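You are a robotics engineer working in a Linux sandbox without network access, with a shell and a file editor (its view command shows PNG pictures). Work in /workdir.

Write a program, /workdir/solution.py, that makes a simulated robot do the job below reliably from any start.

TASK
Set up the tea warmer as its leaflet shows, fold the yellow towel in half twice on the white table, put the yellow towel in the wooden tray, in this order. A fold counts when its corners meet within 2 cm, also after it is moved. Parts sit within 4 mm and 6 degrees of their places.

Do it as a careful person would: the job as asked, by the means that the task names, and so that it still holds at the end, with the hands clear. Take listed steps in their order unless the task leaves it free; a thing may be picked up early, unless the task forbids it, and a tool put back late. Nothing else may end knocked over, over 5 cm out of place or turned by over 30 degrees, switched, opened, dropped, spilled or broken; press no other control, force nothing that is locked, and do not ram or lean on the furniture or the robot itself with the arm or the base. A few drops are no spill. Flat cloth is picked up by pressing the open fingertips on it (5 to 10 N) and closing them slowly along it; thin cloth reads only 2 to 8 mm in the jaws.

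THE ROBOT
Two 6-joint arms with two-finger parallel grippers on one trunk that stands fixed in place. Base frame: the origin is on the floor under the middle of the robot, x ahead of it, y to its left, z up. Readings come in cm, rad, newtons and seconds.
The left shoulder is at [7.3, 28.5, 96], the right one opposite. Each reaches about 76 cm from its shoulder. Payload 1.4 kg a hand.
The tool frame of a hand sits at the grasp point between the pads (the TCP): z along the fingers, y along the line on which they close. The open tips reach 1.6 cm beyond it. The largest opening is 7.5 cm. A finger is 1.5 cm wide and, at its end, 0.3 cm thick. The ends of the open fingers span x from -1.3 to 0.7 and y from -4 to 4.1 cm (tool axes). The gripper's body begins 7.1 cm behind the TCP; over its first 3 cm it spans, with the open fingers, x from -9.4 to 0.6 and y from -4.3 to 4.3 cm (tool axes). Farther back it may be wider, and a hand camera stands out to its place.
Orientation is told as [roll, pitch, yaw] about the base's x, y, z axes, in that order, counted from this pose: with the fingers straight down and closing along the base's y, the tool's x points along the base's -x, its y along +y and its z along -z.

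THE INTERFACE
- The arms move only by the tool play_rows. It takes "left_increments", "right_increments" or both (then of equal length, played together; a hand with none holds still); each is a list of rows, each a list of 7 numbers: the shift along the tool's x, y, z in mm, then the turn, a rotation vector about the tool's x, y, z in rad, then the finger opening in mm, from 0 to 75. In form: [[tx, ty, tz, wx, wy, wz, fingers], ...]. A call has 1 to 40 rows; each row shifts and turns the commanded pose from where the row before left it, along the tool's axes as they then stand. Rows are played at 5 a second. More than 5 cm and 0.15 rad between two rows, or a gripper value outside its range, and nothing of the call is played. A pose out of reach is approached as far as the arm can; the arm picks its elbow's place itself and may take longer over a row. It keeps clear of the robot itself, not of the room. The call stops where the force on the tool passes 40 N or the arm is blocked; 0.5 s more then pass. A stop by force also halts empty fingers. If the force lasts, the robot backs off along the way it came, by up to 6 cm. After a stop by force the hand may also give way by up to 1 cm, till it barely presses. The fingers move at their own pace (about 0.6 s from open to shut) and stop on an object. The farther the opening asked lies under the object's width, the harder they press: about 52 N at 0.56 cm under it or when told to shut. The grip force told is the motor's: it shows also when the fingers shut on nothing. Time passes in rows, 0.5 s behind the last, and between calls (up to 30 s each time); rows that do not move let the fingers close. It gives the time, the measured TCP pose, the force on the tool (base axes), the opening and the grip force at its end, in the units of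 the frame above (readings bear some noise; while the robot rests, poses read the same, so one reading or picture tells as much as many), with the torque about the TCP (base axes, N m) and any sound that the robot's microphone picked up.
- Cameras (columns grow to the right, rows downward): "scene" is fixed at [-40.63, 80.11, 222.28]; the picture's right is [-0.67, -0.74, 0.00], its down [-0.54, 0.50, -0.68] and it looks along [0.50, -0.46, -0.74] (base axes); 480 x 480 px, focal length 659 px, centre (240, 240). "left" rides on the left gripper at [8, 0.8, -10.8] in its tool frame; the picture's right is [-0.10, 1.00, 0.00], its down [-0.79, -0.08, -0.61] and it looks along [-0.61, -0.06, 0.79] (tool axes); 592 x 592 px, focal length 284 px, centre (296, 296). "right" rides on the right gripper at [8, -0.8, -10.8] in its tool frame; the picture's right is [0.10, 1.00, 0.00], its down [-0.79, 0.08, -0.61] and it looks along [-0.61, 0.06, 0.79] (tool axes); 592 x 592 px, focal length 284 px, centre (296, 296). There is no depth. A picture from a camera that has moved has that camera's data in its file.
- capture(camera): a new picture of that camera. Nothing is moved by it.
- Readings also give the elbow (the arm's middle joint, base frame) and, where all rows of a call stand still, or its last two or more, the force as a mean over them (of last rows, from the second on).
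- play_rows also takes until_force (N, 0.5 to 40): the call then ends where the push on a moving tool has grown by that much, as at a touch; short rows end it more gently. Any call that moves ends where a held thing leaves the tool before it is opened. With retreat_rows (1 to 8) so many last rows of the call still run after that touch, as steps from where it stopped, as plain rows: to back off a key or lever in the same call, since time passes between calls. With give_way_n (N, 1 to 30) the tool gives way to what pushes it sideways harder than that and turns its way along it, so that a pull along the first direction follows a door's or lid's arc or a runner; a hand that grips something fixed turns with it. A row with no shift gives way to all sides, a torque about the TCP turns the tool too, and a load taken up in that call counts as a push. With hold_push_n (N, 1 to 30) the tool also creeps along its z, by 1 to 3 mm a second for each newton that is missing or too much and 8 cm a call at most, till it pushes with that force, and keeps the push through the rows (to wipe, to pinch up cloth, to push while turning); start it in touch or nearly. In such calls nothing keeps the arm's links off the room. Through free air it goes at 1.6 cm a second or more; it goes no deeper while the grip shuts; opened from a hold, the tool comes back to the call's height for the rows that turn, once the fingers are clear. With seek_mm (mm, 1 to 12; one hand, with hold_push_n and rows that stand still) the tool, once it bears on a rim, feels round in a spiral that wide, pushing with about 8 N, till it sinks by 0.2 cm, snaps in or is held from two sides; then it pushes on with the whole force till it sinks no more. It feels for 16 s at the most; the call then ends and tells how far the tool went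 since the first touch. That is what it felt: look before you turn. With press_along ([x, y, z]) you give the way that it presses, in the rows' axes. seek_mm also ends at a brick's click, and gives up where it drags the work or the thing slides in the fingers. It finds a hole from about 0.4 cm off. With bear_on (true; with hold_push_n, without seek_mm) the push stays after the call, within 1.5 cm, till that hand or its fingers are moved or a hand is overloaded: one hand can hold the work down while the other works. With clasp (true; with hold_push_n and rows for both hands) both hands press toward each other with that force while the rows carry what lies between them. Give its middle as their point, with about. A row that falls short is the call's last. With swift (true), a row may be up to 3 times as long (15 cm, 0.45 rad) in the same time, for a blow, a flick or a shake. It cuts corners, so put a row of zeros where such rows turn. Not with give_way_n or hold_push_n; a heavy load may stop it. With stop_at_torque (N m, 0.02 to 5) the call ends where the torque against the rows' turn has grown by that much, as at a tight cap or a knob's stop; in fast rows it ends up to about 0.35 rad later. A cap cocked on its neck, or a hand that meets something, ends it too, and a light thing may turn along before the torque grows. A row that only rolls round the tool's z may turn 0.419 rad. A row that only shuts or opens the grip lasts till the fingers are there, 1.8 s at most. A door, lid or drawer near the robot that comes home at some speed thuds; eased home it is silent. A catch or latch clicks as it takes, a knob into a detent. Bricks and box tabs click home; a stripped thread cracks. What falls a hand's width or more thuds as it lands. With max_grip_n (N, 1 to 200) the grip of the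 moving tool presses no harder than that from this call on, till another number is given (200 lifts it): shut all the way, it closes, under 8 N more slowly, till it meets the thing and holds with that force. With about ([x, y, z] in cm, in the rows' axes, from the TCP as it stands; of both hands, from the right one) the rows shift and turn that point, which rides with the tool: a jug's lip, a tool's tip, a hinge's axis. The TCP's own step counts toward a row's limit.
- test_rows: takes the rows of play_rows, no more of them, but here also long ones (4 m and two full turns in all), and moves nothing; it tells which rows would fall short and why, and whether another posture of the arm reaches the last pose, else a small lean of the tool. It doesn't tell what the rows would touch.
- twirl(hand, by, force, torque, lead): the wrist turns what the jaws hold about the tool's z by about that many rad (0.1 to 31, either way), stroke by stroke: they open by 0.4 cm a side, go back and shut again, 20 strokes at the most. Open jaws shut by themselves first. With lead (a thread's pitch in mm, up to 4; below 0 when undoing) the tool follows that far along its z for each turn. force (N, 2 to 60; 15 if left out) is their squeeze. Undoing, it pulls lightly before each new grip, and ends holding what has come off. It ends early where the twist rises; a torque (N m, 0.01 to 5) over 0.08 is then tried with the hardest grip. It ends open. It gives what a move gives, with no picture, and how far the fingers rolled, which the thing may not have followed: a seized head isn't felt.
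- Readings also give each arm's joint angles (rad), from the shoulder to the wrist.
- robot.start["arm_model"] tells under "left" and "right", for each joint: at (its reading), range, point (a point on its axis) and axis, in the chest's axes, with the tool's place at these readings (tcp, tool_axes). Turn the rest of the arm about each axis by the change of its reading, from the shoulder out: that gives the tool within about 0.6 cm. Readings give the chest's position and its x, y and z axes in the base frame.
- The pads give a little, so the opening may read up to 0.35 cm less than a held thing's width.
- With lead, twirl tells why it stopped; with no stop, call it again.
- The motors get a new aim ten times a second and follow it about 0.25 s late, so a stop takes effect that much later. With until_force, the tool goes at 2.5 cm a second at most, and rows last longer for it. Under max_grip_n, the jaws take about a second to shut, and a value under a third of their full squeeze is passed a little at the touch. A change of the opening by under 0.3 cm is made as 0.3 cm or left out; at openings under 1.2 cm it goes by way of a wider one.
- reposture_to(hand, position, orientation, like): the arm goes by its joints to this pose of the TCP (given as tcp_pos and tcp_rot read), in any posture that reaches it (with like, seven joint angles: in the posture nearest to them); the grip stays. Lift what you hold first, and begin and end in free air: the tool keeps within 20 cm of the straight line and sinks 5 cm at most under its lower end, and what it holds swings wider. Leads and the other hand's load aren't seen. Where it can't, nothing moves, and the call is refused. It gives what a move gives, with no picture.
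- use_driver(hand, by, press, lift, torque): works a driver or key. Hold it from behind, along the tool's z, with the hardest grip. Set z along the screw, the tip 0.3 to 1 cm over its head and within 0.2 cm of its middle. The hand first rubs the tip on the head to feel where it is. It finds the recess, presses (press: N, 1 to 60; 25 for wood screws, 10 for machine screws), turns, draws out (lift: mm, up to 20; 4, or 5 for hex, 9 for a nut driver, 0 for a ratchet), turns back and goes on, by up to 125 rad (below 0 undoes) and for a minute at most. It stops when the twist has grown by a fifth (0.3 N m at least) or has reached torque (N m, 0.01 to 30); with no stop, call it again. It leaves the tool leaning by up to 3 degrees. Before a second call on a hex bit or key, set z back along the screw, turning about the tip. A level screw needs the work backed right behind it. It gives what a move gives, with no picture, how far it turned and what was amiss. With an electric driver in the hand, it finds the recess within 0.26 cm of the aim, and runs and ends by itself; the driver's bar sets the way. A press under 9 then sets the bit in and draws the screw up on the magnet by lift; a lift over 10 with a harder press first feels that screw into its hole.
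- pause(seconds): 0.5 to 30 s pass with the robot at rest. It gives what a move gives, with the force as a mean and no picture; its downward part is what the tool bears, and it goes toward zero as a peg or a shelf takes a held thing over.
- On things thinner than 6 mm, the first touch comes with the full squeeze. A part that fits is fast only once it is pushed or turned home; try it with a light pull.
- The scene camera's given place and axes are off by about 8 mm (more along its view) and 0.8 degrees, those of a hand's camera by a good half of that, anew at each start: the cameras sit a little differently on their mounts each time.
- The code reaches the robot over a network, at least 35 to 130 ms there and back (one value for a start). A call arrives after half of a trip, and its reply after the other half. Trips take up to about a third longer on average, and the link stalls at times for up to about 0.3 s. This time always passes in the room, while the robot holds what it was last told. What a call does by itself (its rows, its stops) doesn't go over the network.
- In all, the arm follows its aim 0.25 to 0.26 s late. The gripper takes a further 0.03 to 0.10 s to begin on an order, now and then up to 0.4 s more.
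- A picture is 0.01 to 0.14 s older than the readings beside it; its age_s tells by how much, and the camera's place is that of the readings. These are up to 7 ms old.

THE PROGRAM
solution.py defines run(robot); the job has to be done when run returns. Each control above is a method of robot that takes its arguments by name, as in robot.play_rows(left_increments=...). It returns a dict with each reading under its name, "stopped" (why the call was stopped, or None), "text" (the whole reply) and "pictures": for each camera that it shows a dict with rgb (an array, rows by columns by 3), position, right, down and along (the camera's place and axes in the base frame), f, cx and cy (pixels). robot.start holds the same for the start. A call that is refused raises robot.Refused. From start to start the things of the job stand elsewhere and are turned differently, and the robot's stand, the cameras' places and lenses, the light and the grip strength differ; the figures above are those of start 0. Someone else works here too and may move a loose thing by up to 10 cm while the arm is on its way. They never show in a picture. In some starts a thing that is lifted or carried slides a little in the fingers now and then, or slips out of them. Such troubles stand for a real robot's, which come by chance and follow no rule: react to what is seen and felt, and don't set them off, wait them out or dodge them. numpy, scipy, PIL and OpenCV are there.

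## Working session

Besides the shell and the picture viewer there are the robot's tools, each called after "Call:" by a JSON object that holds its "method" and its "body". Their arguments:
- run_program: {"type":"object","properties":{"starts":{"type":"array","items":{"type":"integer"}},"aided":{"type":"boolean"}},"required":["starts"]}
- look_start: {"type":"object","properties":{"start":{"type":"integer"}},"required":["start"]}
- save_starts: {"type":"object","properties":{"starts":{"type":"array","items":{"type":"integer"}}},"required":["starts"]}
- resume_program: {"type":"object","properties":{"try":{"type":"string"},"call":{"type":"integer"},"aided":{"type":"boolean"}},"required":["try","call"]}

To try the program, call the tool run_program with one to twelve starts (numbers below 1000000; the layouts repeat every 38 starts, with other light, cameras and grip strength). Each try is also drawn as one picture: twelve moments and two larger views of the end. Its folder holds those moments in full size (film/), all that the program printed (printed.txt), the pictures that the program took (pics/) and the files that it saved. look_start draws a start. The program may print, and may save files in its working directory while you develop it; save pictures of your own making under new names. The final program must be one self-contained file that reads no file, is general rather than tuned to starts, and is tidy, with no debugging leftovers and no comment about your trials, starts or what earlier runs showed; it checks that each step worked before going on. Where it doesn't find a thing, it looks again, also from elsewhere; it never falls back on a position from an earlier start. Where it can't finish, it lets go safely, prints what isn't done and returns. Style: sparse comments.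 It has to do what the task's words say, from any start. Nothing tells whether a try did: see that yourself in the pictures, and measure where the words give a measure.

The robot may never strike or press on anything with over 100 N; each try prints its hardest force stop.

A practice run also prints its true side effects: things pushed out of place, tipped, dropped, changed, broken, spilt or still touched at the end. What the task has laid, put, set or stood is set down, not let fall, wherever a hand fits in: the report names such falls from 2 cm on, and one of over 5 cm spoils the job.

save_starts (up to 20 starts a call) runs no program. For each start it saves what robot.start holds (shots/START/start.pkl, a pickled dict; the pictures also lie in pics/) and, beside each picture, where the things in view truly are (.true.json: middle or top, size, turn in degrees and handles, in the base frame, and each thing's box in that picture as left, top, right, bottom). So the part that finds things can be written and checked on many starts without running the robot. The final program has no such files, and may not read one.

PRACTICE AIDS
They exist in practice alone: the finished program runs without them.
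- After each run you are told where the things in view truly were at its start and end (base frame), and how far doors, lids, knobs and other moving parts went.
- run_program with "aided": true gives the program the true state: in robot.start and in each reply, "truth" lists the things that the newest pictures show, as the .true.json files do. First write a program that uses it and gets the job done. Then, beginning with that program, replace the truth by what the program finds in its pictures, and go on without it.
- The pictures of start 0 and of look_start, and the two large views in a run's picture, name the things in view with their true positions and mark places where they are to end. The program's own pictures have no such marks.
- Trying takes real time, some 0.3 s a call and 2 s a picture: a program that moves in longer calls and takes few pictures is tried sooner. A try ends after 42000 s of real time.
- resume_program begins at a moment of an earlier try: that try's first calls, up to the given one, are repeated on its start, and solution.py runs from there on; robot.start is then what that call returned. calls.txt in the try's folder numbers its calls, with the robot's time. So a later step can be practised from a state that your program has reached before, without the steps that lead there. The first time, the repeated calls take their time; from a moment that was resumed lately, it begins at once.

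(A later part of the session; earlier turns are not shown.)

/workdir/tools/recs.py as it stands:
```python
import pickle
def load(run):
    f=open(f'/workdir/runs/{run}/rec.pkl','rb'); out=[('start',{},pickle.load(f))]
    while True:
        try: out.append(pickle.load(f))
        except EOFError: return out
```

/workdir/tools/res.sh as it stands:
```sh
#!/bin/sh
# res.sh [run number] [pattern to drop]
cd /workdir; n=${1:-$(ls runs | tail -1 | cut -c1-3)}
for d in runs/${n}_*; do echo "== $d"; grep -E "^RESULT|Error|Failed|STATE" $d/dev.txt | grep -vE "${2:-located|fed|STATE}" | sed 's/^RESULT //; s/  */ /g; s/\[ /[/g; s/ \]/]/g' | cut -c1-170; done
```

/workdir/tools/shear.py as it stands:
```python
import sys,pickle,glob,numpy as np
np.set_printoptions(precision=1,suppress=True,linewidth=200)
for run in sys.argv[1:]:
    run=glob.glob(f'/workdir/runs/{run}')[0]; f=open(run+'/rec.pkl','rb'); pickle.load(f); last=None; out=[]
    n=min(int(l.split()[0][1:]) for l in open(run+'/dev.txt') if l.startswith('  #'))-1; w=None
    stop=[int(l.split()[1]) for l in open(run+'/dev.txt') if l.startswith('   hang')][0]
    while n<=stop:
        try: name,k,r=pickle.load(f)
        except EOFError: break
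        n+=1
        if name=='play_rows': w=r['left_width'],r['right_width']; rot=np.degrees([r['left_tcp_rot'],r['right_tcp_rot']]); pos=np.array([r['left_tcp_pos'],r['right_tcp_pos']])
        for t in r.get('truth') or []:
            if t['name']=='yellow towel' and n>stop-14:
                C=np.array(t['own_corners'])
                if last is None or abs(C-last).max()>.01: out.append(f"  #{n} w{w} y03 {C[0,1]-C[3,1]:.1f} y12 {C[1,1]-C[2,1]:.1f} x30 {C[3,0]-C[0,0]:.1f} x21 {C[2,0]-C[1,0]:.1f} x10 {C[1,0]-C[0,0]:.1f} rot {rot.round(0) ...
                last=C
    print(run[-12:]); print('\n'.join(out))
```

Call:
{"method": "run_program", "body": {"starts": [34,15,21,16], "aided": true}}

```text
start 34: the program ran to its end; ended at 325 s after 203 calls; force stops 0; side effects: none; picture: runs/082_start34/film.png
truly, at the start (base frame, cm): green tea warmer middle [59.0, -14.5, 76.5], turned -45.0 degrees; tealight middle [46.7, -18.7, 74.8], turned -90.0 degrees; cross grate middle [43.4, -26.0, 74.6], turned -40.0 degrees; green teapot middle [58.9, -37.0, 78.4], turned 180.0 degrees; ginger piece middle [47.7, -27.3, 74.8], turned -78.0 degrees; steel infuser middle [58.0, -25.5, 77.0], turned -90.0 degrees; blooming tea ball middle [45.4, -9.0, 76.0], turned -86.0 degrees; green teapot lid middle [42.7, -44.3, 75.9], turned 121.0 degrees; yellow towel middle [56.5, 12.9, 74.1], its own corners [[40.4, 31.2, 74.2], [41.6, -5.0, 74.3], [71.7, -4.9, 74.1], [70.5, 31.4, 74.1]], 100% lying open; white table top [61.5, 2.0, 74.0], turned -90.0 degrees; towel tray top [54.1, 43.7, 74.5], turned 1.0 degrees; gingerbread roof middle [36.5, -70.5, 75.2], turned 0.0 degrees; little dish middle [45.4, -9.0, 74.6], turned -86.0 degrees; lower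 tree half middle [50.5, -66.1, 78.7], turned -90.0 degrees; gingerbread fence middle [45.5, -70.5, 76.9], turned -90.0 degrees; pointed tree half middle [50.5, -74.9, 79.0], turned -90.0 degrees
truly, at the end (base frame, cm): green tea warmer middle [59.0, -14.5, 76.5], turned -45.0 degrees; tealight middle [46.7, -18.7, 74.8], turned -90.0 degrees; cross grate middle [43.4, -26.0, 74.6], turned -40.0 degrees; green teapot middle [58.9, -37.0, 78.4], turned 180.0 degrees; ginger piece middle [47.7, -27.3, 74.8], turned -78.0 degrees; steel infuser middle [58.0, -25.5, 77.0], turned -90.0 degrees; blooming tea ball middle [45.4, -9.0, 76.0], turned -86.0 degrees; green teapot lid middle [42.7, -44.3, 75.9], turned 121.0 degrees; yellow towel middle [54.4, 42.2, 75.4], its own corners [[64.9, 33.3, 78.3], [45.0, 33.7, 76.8], [44.7, 33.8, 76.6], [63.7, 33.7, 77.6]], 37% lying open; white table top [61.5, 2.0, 74.0], turned -90.0 degrees; towel tray top [54.1, 43.7, 74.5], turned 1.0 degrees; wooden tray middle [54.1, 43.7, 75.2], turned 1.0 degrees; gingerbread roof middle [36.5, -70.5, 75.2], turned 0.0 degrees; lower tree half middle [50.5, -66.1, 78.7], turned -90.0 degrees; gingerbread fence middle [45.5, -70.5, 76.9], turned -90.0 degrees; little dish middle [45.4, -9.0, 74.6], turned -86.0 degrees

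start 15: the program ran to its end; ended at 262 s after 160 calls; force stops 0; side effects: none; picture: runs/082_start15/film.png
truly, at the start (base frame, cm): green tea warmer middle [49.0, -19.5, 76.5], turned -45.0 degrees; tealight middle [35.9, -26.2, 74.8], turned -98.0 degrees; cross grate middle [33.7, -31.7, 74.6], turned -54.0 degrees; green teapot middle [48.0, -44.7, 78.4], turned 178.0 degrees; ginger piece middle [55.6, -35.0, 74.8], turned -117.0 degrees; steel infuser middle [48.7, -31.8, 77.0], turned -93.0 degrees; blooming tea ball middle [31.9, -14.3, 76.0], turned -79.0 degrees; green teapot lid middle [31.0, -49.7, 75.9], turned -86.0 degrees; yellow towel middle [46.5, 7.9, 74.1], its own corners [[30.4, 26.2, 74.2], [31.6, -10.0, 74.3], [61.7, -9.9, 74.1], [60.5, 26.4, 74.1]], 100% lying open; white table top [51.5, -3.0, 74.0], turned -90.0 degrees; towel tray top [45.9, 38.3, 74.5], turned -2.0 degrees; lower tree half middle [40.5, -71.1, 78.7], turned -90.0 degrees; gingerbread roof middle [26.5, -75.5, 75.2], turned 0.0 degrees; gingerbread fence middle [35.5, -75.5, 76.9], turned -90.0 degrees; little dish middle [31.9, -14.3, 74.6], turned -79.0 degrees; wooden tray middle [45.9, 38.3, 75.2], turned -2.0 degrees
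truly, at the end (base frame, cm): green tea warmer middle [49.0, -19.5, 76.5], turned -45.0 degrees; tealight middle [35.9, -26.2, 74.8], turned -98.0 degrees; cross grate middle [33.7, -31.7, 74.6], turned -54.0 degrees; green teapot middle [48.0, -44.7, 78.4], turned 178.0 degrees; ginger piece middle [55.6, -35.0, 74.8], turned -117.0 degrees; steel infuser middle [48.7, -31.8, 77.0], turned -93.0 degrees; blooming tea ball middle [31.9, -14.3, 76.0], turned -79.0 degrees; green teapot lid middle [31.0, -49.7, 75.9], turned -86.0 degrees; yellow towel middle [46.6, 40.3, 75.0], its own corners [[38.7, 32.8, 75.4], [38.4, 32.3, 74.6], [37.8, 32.5, 74.8], [38.6, 34.0, 75.1]], 26% lying open; white table top [51.5, -3.0, 74.0], turned -90.0 degrees; towel tray top [45.9, 38.3, 74.5], turned -2.0 degrees; wooden tray middle [45.9, 38.3, 75.2], turned -2.0 degrees; little dish middle [31.9, -14.3, 74.6], turned -79.0 degrees; lower tree half middle [40.5, -71.1, 78.7], turned -90.0 degrees; gingerbread fence middle [35.5, -75.5, 76.9], turned -90.0 degrees; gingerbread roof middle [26.5, -75.5, 75.2], turned 0.0 degrees

start 21: the program ran to its end; ended at 357 s after 202 calls; force stops 0; side effects: none; picture: runs/082_start21/film.png
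truly, at the start (base frame, cm): green tea warmer middle [44.0, -34.5, 76.5], turned -45.0 degrees; tealight middle [30.9, -38.8, 74.8], turned -85.0 degrees; cross grate middle [28.5, -45.0, 74.6], turned -45.0 degrees; green teapot middle [43.1, -58.6, 78.4], turned 177.0 degrees; ginger piece middle [23.2, -43.4, 74.8], turned -89.0 degrees; steel infuser middle [43.0, -45.5, 77.0], turned -90.0 degrees; blooming tea ball middle [26.4, -30.9, 76.0], turned -97.0 degrees; green teapot lid middle [22.2, -63.9, 75.9], turned -162.0 degrees; yellow towel middle [41.5, -7.1, 74.1], its own corners [[25.4, 11.2, 74.2], [26.6, -25.0, 74.3], [56.7, -24.9, 74.1], [55.5, 11.4, 74.1]], 100% lying open; white table top [46.5, -18.0, 74.0], turned -90.0 degrees; towel tray top [40.1, 22.3, 74.5], turned -1.0 degrees; little dish middle [26.4, -30.9, 74.6], turned -97.0 degrees; teapot leaflet middle [63.9, -48.0, 85.4], turned -90.0 degrees; wooden tray middle [40.1, 22.3, 75.2], turned -1.0 degrees
truly, at the end (base frame, cm): green tea warmer middle [44.0, -34.5, 76.5], turned -45.0 degrees; tealight middle [30.9, -38.8, 74.8], turned -85.0 degrees; cross grate middle [28.5, -45.0, 74.6], turned -45.0 degrees; green teapot middle [43.1, -58.6, 78.4], turned 177.0 degrees; ginger piece middle [23.2, -43.4, 74.8], turned -89.0 degrees; steel infuser middle [43.0, -45.5, 77.0], turned -90.0 degrees; blooming tea ball middle [26.4, -30.9, 76.0], turned -97.0 degrees; green teapot lid middle [22.2, -63.9, 75.9], turned -162.0 degrees; yellow towel middle [34.3, -4.8, 74.7], its own corners [[39.8, 0.6, 74.1], [23.1, -12.0, 74.1], [22.3, -12.0, 74.2], [43.4, -2.5, 74.9]], 31% lying open; white table top [46.5, -18.0, 74.0], turned -90.0 degrees; towel tray top [41.8, 20.7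, 74.5], turned -4.0 degrees; little dish middle [26.4, -30.9, 74.6], turned -97.0 degrees; wooden tray middle [41.8, 20.7, 75.2], turned -4.0 degrees; teapot leaflet middle [63.9, -48.0, 85.4], turned -90.0 degrees
d('cannot get a hold on the folded towel')
<run_path>.Failed: cannot get a hold on the folded towel

start 16: the program ran to its end; ended at 347 s after 192 calls; force stops 0; side effects: none; picture: runs/082_start16/film.png
truly, at the start (base frame, cm): green tea warmer middle [54.0, -34.5, 76.5], turned -45.0 degrees; tealight middle [41.3, -39.7, 74.8], turned -83.0 degrees; cross grate middle [38.4, -45.5, 74.6], turned -51.0 degrees; green teapot middle [53.9, -57.0, 78.4], turned 180.0 degrees; ginger piece middle [35.5, -36.8, 74.8], turned -75.0 degrees; steel infuser middle [54.9, -46.5, 77.0], turned -86.0 degrees; blooming tea ball middle [38.0, -30.0, 76.0], turned -89.0 degrees; green teapot lid middle [38.1, -63.3, 75.9], turned 47.0 degrees; yellow towel middle [51.5, -7.1, 74.1], its own corners [[35.4, 11.2, 74.2], [36.6, -25.0, 74.3], [66.7, -24.9, 74.1], [65.5, 11.4, 74.1]], 100% lying open; white table top [56.5, -18.0, 74.0], turned -90.0 degrees; wooden tray middle [46.8, 23.9, 75.2], turned 0.0 degrees; little dish middle [38.0, -30.0, 74.6], turned -89.0 degrees
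truly, at the end (base frame, cm): green tea warmer middle [54.0, -34.5, 76.5], turned -45.0 degrees; tealight middle [41.3, -39.7, 74.8], turned -83.0 degrees; cross grate middle [38.4, -45.5, 74.6], turned -51.0 degrees; green teapot middle [53.9, -57.0, 78.4], turned 180.0 degrees; ginger piece middle [35.5, -36.8, 74.8], turned -75.0 degrees; steel infuser middle [54.9, -46.5, 77.0], turned -86.0 degrees; blooming tea ball middle [38.0, -30.0, 76.0], turned -89.0 degrees; green teapot lid middle [38.1, -63.3, 75.9], turned 47.0 degrees; yellow towel middle [45.4, 19.7, 76.0], its own corners [[46.6, 3.1, 74.1], [35.0, 19.4, 74.6], [34.0, 20.4, 75.8], [42.4, 12.4, 77.0]], 34% lying open; white table top [56.5, -18.0, 74.0], turned -90.0 degrees; towel tray top [46.8, 23.9, 74.5], turned 0.0 degrees; wooden tray middle [46.8, 23.9, 75.2], turned 0.0 degrees; little dish middle [38.0, -30.0, 74.6], turned -89.0 degrees
```

```bash
cd /workdir && tools/res.sh 082 'fed|STATE|miss|on rim|inside|located|stroked|released|turning|slid|touched|under|taken|turned|tail|start tip|in tip|up tip'; python tools/shear.py 082_start34 082_start15 082_start21 082_start16 | cut -c1-120 | grep -vE "w\(2"
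```

```text
== runs/082_start15
held [0.19, 0.2]
fold1 # 86 0-3 [-0.3 0.7 -1.7] 1-2 [0. 0.4] top 3.7
jut 90 [1.8 1.85 1.95 2.15 2.15] true [6.51 6.81] [1.5 0.82] [1.9 3.6] cam 11.7 10.1
 99 shut tip [-0.99 4.37] c0 [0.2 4.7] c3 [-0.5 4.7] 0.19 38.3
far corner 15 [0.32 -0.91] [-0.38 0.39]
overhang 3.3 3.22 [1.75 0.1] -5 0.76 back 7.0
landed [-0.1 -0.2 1.6] [5.9 -3.1 6.7 -3.4 6.7 -3.8 6.2 -2.9]
fold2 # 117 0-3 [-0.3 -0.2 0.5] 1-2 [0. 0.4] flap [-0.65 0.6] max 1.3 top 2.8
end # 160 0-3 [0.1 -1.2 0.3] 1-2 [0.6 -0.2] flap [0.55 1.] max 1.8 top 3.6
== runs/082_start16
held [0.23, 0.18]
fold1 # 82 0-3 [2.8 -0.7 -0.1] 1-2 [-0.2 -1.] top 4.0
jut 86 [1.85 2.05 2.25 2.4 2.52] true [8.89 6.09] [1.57 2.28] [1.7 1.8] cam 13.4 10.1
drawn 0.4 [0.22 -0.62 -0.03]
jut 99 [1.65 1.8 1.9 1.95 2.] true [8.49 5.69] [1.49 2.04] [2.7 3.] cam 13.7 10.6
 108 shut tip [-0.97 3.99] c0 [-0.8 4.4] c3 [-1. 5.3] 0.0 23.9
far corner 15 [-0.31 -1.09] [-0.48 -0.01]
overhang 3.3 2.53 [-0.75 0.9] 4 0.65 back 7.5
landed [0.1 0. 1.5] [5.7 29.9 6.8 -3.1 7. -2.1 2.7 29.7]
fold2 # 126 0-3 [3. 0.2 -0.9] 1-2 [-0.2 -1.] flap [-2.7 32.4] max 33.5 top 5.3
end # 192 0-3 [4.2 -9.3 -2.9] 1-2 [1. -1.] flap [10. -12.15] max 21.5 top 5.0
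== runs/082_start21
held [0.22, 0.18]
fold1 # 83 0-3 [-0.3 0.7 -2.] 1-2 [0. 0.6] top 6.4
jut 87 [1.6 1.6 1.7 2.15 2.88] true [-27.68 -25.58] [-12.57 -8.37] [0.1 0.1] cam 13.8 9.6
 99 shut tip [-1.08 2.09] c0 [-12.6 0.1] c3 [-8.4 0.1] 0.0 20.8
far corner 15 [-7.19 -8.49] False
overhang 3.3 4.14 [-0.55 -0.45] 2 0.24 back 7.3
landed [0. -0.1 1.5] [-4.5 17.8 10.4 2.7 10.5 2.1 -2.4 22.]
fold2 # 117 0-3 [-2.1 -4.2 0.] 1-2 [-0.1 0.6] flap [-13.9 17.5] max 23.7 top 3.1
 raise Failed('cannot get a hold on the folded towel')
<run_path>.Failed: cannot get a hold on the folded towel
== runs/082_start34
held [0.2, 0.2]
fold1 # 88 0-3 [0. 1.4 -2.3] 1-2 [-0.6 0.5] top 4.0
jut 92 [2.25 2.25 2.3 2.35 2.4] true [6.73 6.73] [1.69 0.29] [1.7 4.] cam 13.4 10.3
drawn 0.45 [0.11 -0.67 -0.02]
jut 101 [2.05 2.15 2.2 2.3 2.35] true [6.73 6.73] [1.77 0.37] [1.7 3.9] cam 13.0 10.2
drawn 0.35 [0.16 -0.61 0.03]
jut 111 [1.95 2.05 2.1 2.2 2.3] true [6.53 6.63] [1.74 0.44] [1.7 3.7] cam 13.0 10.2
drawn 0.25 [0.13 -0.47 0.01]
jut 120 [1.85 1.9 1.95 2. 2.05] true [6.53 6.63] [1.8 0.2] [2.2 3.7] cam 13.1 10.1
 130 shut tip [-0.96 4.56] c0 [-0.8 4.7] c3 [-1.5 3.8] 0.0 43.7
far corner 15 [-0.31 -0.7] [-0.41 0.4]
overhang 3.3 3.07 [-0.3 0.4] 2 0.59 back 7.3
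landed [0.1 0. 1.6] [5.9 29.6 6.2 -3. 6.7 -3.6 6. 28.9]
fold2 # 148 0-3 [-0.1 0.7 0.9] 1-2 [-0.5 0.6] flap [-0.5 32.55] max 33.5 top 4.7
end # 203 0-3 [1.2 -0.4 0.7] 1-2 [0.3 -0.1] flap [19.45 -0.25] max 20.3 top 4.4
/082_start34
  #73 w(0.2, 0.2) y03 0.4 y12 0.2 x30 25.3 x21 25.7 x10 1.0 rot [  -0.    2. -100.    0.  -16.   76.] pos [51.2 29.7 77.
  #74 w(0.2, 0.2) y03 1.3 y12 1.1 x30 0.4 x21 0.7 x10 0.1 rot [  -0.    2. -100.  -10.  -24.   79.] pos [50.9 29.9 95.  
  #75 w(0.2, 0.2) y03 1.3 y12 1.2 x30 0.5 x21 0.7 x10 0.4 rot [  -0.    2. -100.  -10.  -24.   79.] pos [50.9 29.9 95.  
  #76 w(0.2, 0.2) y03 1.3 y12 1.2 x30 0.5 x21 0.6 x10 0.7 rot [  -0.    2. -100.  -10.  -24.   79.] pos [50.9 29.9 95.  
  #77 w(0.2, 0.2) y03 1.3 y12 1.0 x30 0.3 x21 1.3 x10 1.1 rot [ 17.   6. -99. -33. -39.  91.] pos [61.6 34.2 96.  61.7  
/082_start15
  #71 w(0.19, 0.2) y03 0.4 y12 0.1 x30 25.7 x21 25.9 x10 0.5 rot [   2.   -0. -100.    4.    4.   72.] pos [41.6 23.3 76
  #72 w(0.19, 0.2) y03 0.9 y12 0.8 x30 0.6 x21 0.4 x10 0.5 rot [   1.   -0. -101.   -2.   -4.   72.] pos [41.3 23.4 95. 
  #73 w(0.19, 0.2) y03 0.9 y12 0.8 x30 0.5 x21 0.4 x10 0.4 rot [   1.   -0. -101.   -2.   -4.   72.] pos [41.3 23.4 95. 
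  #74 w(0.19, 0.2) y03 0.9 y12 0.7 x30 0.5 x21 0.5 x10 0.1 rot [   1.   -0. -101.   -2.   -4.   72.] pos [41.3 23.4 95. 
  #75 w(0.19, 0.2) y03 0.9 y12 0.6 x30 0.7 x21 1.2 x10 0.9 rot [   2.    0. -103.  -11.  -14.   72.] pos [52.3 28.6 96. 
/082_start21
  #58 w(3.85, 3.85) y03 -0.4 y12 -0.4 x30 29.0 x21 28.8 x10 1.5 rot [  1.  -3. -99.   5.   3.  82.] pos [ 35.6   7.2  75
  #68 w(0.22, 0.18) y03 0.2 y12 -0.1 x30 25.6 x21 26.0 x10 0.7 rot [  0.  -3. -99.   5.   3.  83.] pos [ 35.4   7.2  76.
  #69 w(0.22, 0.18) y03 0.8 y12 0.5 x30 0.8 x21 0.6 x10 0.0 rot [  0.  -3. -99.   6.   4.  83.] pos [ 35.4   7.5  94.8  
  #70 w(0.22, 0.18) y03 0.8 y12 0.6 x30 0.6 x21 1.5 x10 -0.5 rot [  0.  -3. -99.   6.   4.  83.] pos [ 35.4   7.5  94.8 
  #71 w(0.22, 0.18) y03 0.8 y12 0.6 x30 0.6 x21 1.7 x10 -0.9 rot [  0.  -3. -99.   6.   4.  83.] pos [ 35.4   7.5  94.8 
  #72 w(0.22, 0.18) y03 0.8 y12 0.6 x30 0.5 x21 0.4 x10 0.0 rot [   2.   -3. -100.   -3.   -1.   81.] pos [ 46.4  12.3  
/082_start16
  #67 w(0.23, 0.18) y03 -0.8 y12 -0.9 x30 25.1 x21 25.9 x10 1.6 rot [   3.    1. -101.   -1.    1.   76.] pos [ 46.8   8
  #68 w(0.23, 0.18) y03 -0.6 y12 -0.5 x30 1.3 x21 0.9 x10 0.3 rot [   6.   -1. -101.   -1.    1.   76.] pos [ 46.2   8.9
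  #69 w(0.23, 0.18) y03 -0.6 y12 -0.6 x30 1.2 x21 0.7 x10 0.6 rot [   6.   -1. -101.   -1.    1.   76.] pos [ 46.2   8.9
  #70 w(0.23, 0.18) y03 -0.6 y12 -0.6 x30 0.7 x21 0.6 x10 0.7 rot [   6.   -1. -101.   -1.    1.   76.] pos [ 46.2   8.9
  #71 w(0.21, 0.18) y03 -0.6 y12 -0.9 x30 0.5 x21 1.1 x10 1.1 rot [  16.   -1. -101.  -17.   -8.   76.] pos [ 56.1  14.9
```

```bash
cd /workdir && grep -E "start tip|in tip|up tip|shut tip" runs/082_start{34,16,15}/dev.txt | cut -c5-140; python tools/pm.py 4 360 150,60,500,360 082_start34:124,126,128,130 082_start16:102,104,106,108 082_start15:93,95,97,99
```

```text
/082_start34/dev.txt:RESULT   124 start tip [3.17 1.35] c0 [1.8 2.2] c3 [0.2 3.7] 3.61 43.7
/082_start34/dev.txt:RESULT   126 in tip [0.02 0.79] c0 [1.8 2.2] c3 [0.2 3.8] 3.61 43.7
/082_start34/dev.txt:RESULT   128 up tip [0.04 2.68] c0 [1.6 3.4] c3 [-0.2  3.9] 3.61 43.7
/082_start34/dev.txt:RESULT   130 shut tip [-0.96  4.56] c0 [-0.8  4.7] c3 [-1.5  3.8] 0.0 43.7
/082_start16/dev.txt:RESULT   102 start tip [3.29 1.14] c0 [1.5 2.7] c3 [2. 3.] 3.59 23.9
/082_start16/dev.txt:RESULT   104 in tip [-0.08  1.36] c0 [1.5 2.7] c3 [2. 3.] 3.59 23.9
/082_start16/dev.txt:RESULT   106 up tip [0.06 2.59] c0 [1.5 2.9] c3 [1.9 3.4] 3.59 23.9
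/082_start16/dev.txt:RESULT   108 shut tip [-0.97  3.99] c0 [-0.8  4.4] c3 [-1.   5.3] 0.0 23.9
/082_start15/dev.txt:RESULT   93 start tip [3.15 1.35] c0 [1.5 1.9] c3 [0.8 3.6] 3.6 38.3
/082_start15/dev.txt:RESULT   95 in tip [0.04 0.92] c0 [1.5 1.9] c3 [0.8 3.6] 3.6 38.3
/082_start15/dev.txt:RESULT   97 up tip [0.01 2.85] c0 [1.6 3.2] c3 [0.4 4.1] 3.6 38.3
/082_start15/dev.txt:RESULT   99 shut tip [-0.99  4.37] c0 [0.2 4.7] c3 [-0.5  4.7] 0.19 38.3
```

View /workdir/view/m.png

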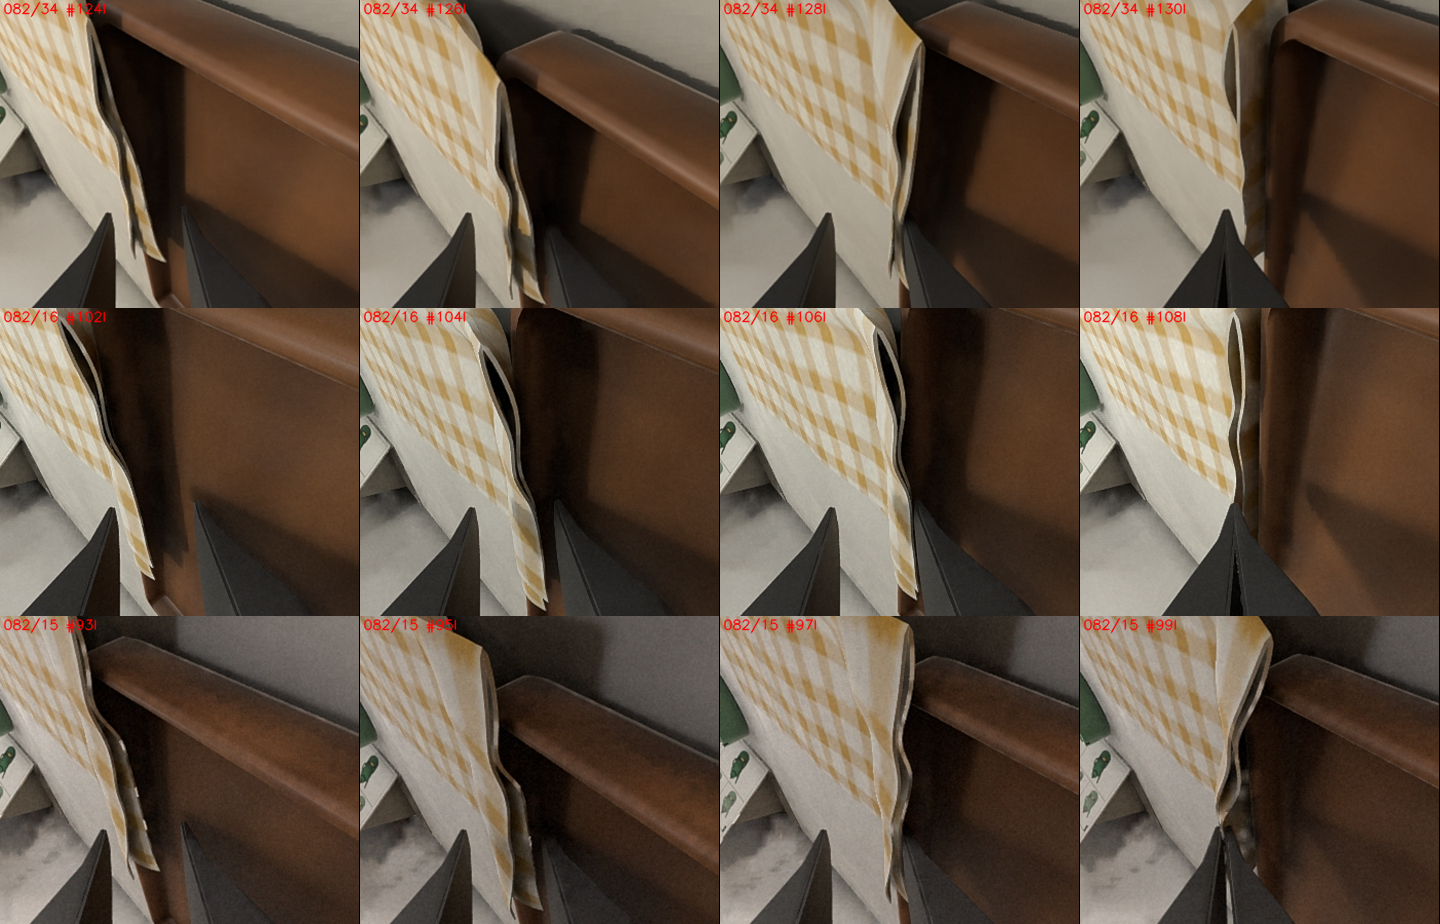

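```bash
cd /workdir && grep -E "^TOWEL|strip" runs/074_start16/dev.txt runs/082_start16/dev.txt runs/082_start21/dev.txt| cut -c5-250; ls runs/082_start16/plan* runs/082_start21/plan* | sed 's/.*plan_//' | tr '\n' ' '; grep -B3 -m1 "^TOWEL" runs/082_start16/dev.txt | cut -c1-150
```

```text
/074_start16/dev.txt:TOWEL survey mine [ 35.6  11.3  36.8 -24.8  67.3 -24.5  66.   11.8] true [ 35.4  11.2  74.2  36.6 -25.   74.3  66.7 -24.9  74.1  65.5  11.4  74.1] top 74.3 open 1.0
/074_start16/dev.txt:TOWEL rough mine [ 35.7  13.7  35.6 -21.   51.4 -21.1  51.6  13.6] true [ 51.4  16.3  75.7  51.4 -18.2  74.1  49.1 -19.1  74.2  48.1  14.6  78.1] top 78.9 open 0.51
/074_start16/dev.txt:   strip [ 34.5  14.7  36.9 -21.1  51.9 -20.2  49.6  14.8] [ 51.4  16.3  51.4 -18.2  49.1 -19.1  48.1  14.6]
/074_start16/dev.txt:TOWEL survey mine [ 35.2  -0.3  37.6 -19.8  50.7 -18.4  51.4   1.1] true [ 53.6 -15.1  74.2  51.5 -18.2  74.1  49.1 -19.1  74.2  50.3 -15.4  74.4] top 77.5 open 0.3
/082_start16/dev.txt:TOWEL survey mine [ 35.6  11.5  37.  -24.9  67.3 -24.5  66.1  11.8] true [ 35.4  11.2  74.2  36.6 -25.   74.3  66.7 -24.9  74.1  65.5  11.4  74.1] top 74.3 open 1.0
/082_start16/dev.txt:TOWEL rough mine [ 35.3  13.7  35.  -19.8  51.  -19.9  51.3  13.6] true [ 50.7  16.3  75.7  50.8 -18.5  74.1  51.  -17.5  74.3  47.9  17.   75.8] top 78.0 open 0.5
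/082_start16/dev.txt:   strip [ 34.8  14.7  36.3 -19.8  51.3 -19.2  49.8  14.7] [ 50.7  16.3  50.8 -18.5  51.  -17.5  47.9  17. ]
/082_start16/dev.txt:TOWEL rough mine [ 34.8  11.9  36.1 -20.3  51.  -19.7  49.6  12.5] true [ 50.3  13.9  78.4  51.4 -19.1  74.1  51.6 -18.1  74.3  47.3  13.7  79.3] top 79.3 open 0.48
/082_start16/dev.txt:TOWEL rough mine [ 28.5   0.9  36.9 -16.6  64.6  -3.2  56.2  14.2] true [ 64.7   3.8  74.1  34.2 -11.   74.1  35.2 -11.2  74.3  62.9   6.   74.2] top 79.0 open 0.42
/082_start21/dev.txt:TOWEL survey mine [ 25.1  11.   26.7 -25.1  57.  -24.3  55.2  11.7] true [ 25.4  11.2  74.2  26.6 -25.   74.3  56.7 -24.9  74.1  55.5  11.4  74.1] top 74.3 open 1.0
/082_start21/dev.txt:TOWEL rough mine [ 35.6   9.3  16.5 -10.7  30.1 -23.7  49.2  -3.7] true [ 24.6  -2.7  76.7  38.9 -14.8  74.1  39.  -15.4  74.2  27.3  -0.4  76.1] top 90.9 open 0.28
/082_start21/dev.txt:   strip [ 35.8  13.2  16.5 -12.4  31.8 -23.9  59.7  13.3] [ 24.6  -2.7  38.9 -14.8  39.  -15.4  27.3  -0.4]
/082_start21/dev.txt:TOWEL rough mine [ 20.5   6.1  24.  -18.4  38.6 -16.3  35.1   8.2] true [ 24.    0.3  74.1  38.9 -14.8  74.1  39.  -15.4  74.2  26.1   4.5  74.1] top 77.1 open 0.32
/082_start21/dev.txt:TOWEL rough mine [ 20.5   1.7  22.2 -13.3  46.3 -10.5  44.6   4.5] true [ 39.5   0.3  74.1  23.4 -13.2  74.1  22.6 -13.2  74.2  43.1  -2.5  75.1] top 77.3 open 0.31
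/082_start21/dev.txt:TOWEL rough mine [ 20.6   2.5  22.  -12.7  46.3 -10.5  44.9   4.7] true [ 39.6   0.4  74.1  23.2 -12.6  74.1  22.5 -12.6  74.2  43.2  -2.5  75. ] top 77.3 open 0.3
/082_start21/dev.txt:TOWEL rough mine [ 20.9   3.2  21.8 -12.   46.1 -10.6  45.2   4.6] true [ 39.8   0.6  74.1  23.1 -12.   74.1  22.3 -12.   74.2  43.4  -2.5  74.9] top 77.2 open 0.31
019.jpg 021.jpg 023.jpg 025.jpg 027.jpg 036.jpg 038.jpg 040.jpg 044.jpg 046.jpg 048.jpg 050.jpg 054.jpg 056.jpg 058.jpg 059.jpg 084.jpg 086.jpg 099.jpg 111.jpg 114.jpg 128.jpg 138.jpg 147.jpg 150.jpg 164.jpg 166.jpg 168.jpg 170.jpg 192.jpg 019.jpg 021.jpg 023.jpg 025.jpg 027.jpg 036.jpg 038.jpg 040.jpg 046.jpg 048.jpg 050.jpg 052.jpg 056.jpg 058.jpg 060.jpg 061.jpg 085.jpg 087.jpg 102.jpg 105.jpg 119.jpg 130.jpg 139.jpg 142.jpg 156.jpg 158.jpg 160.jpg 162.jpg 177.jpg 179.jpg 181.jpg 183.jpg 198.jpg 200.jpg 202.jpg    travel left [35.36 -5.88 97.63] 0 height 97.6 miss [ 0.03 -0.24  0.15]
  #27 capture {'camera': 'left'} 0.7s
     met warme:0.99/137 teapo:0.90/10 teali:1.00/12 ball:1.00/35 infus:0.83/47 tray:0.99/113  
TOWEL survey mine [ 35.6  11.5  37.  -24.9  67.3 -24.5  66.1  11.8] true [ 35.4  11.2  74.2  36.6 -25.   74.3  66.7 -24.9  74.1  65.5  11.4  74.1] top
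```

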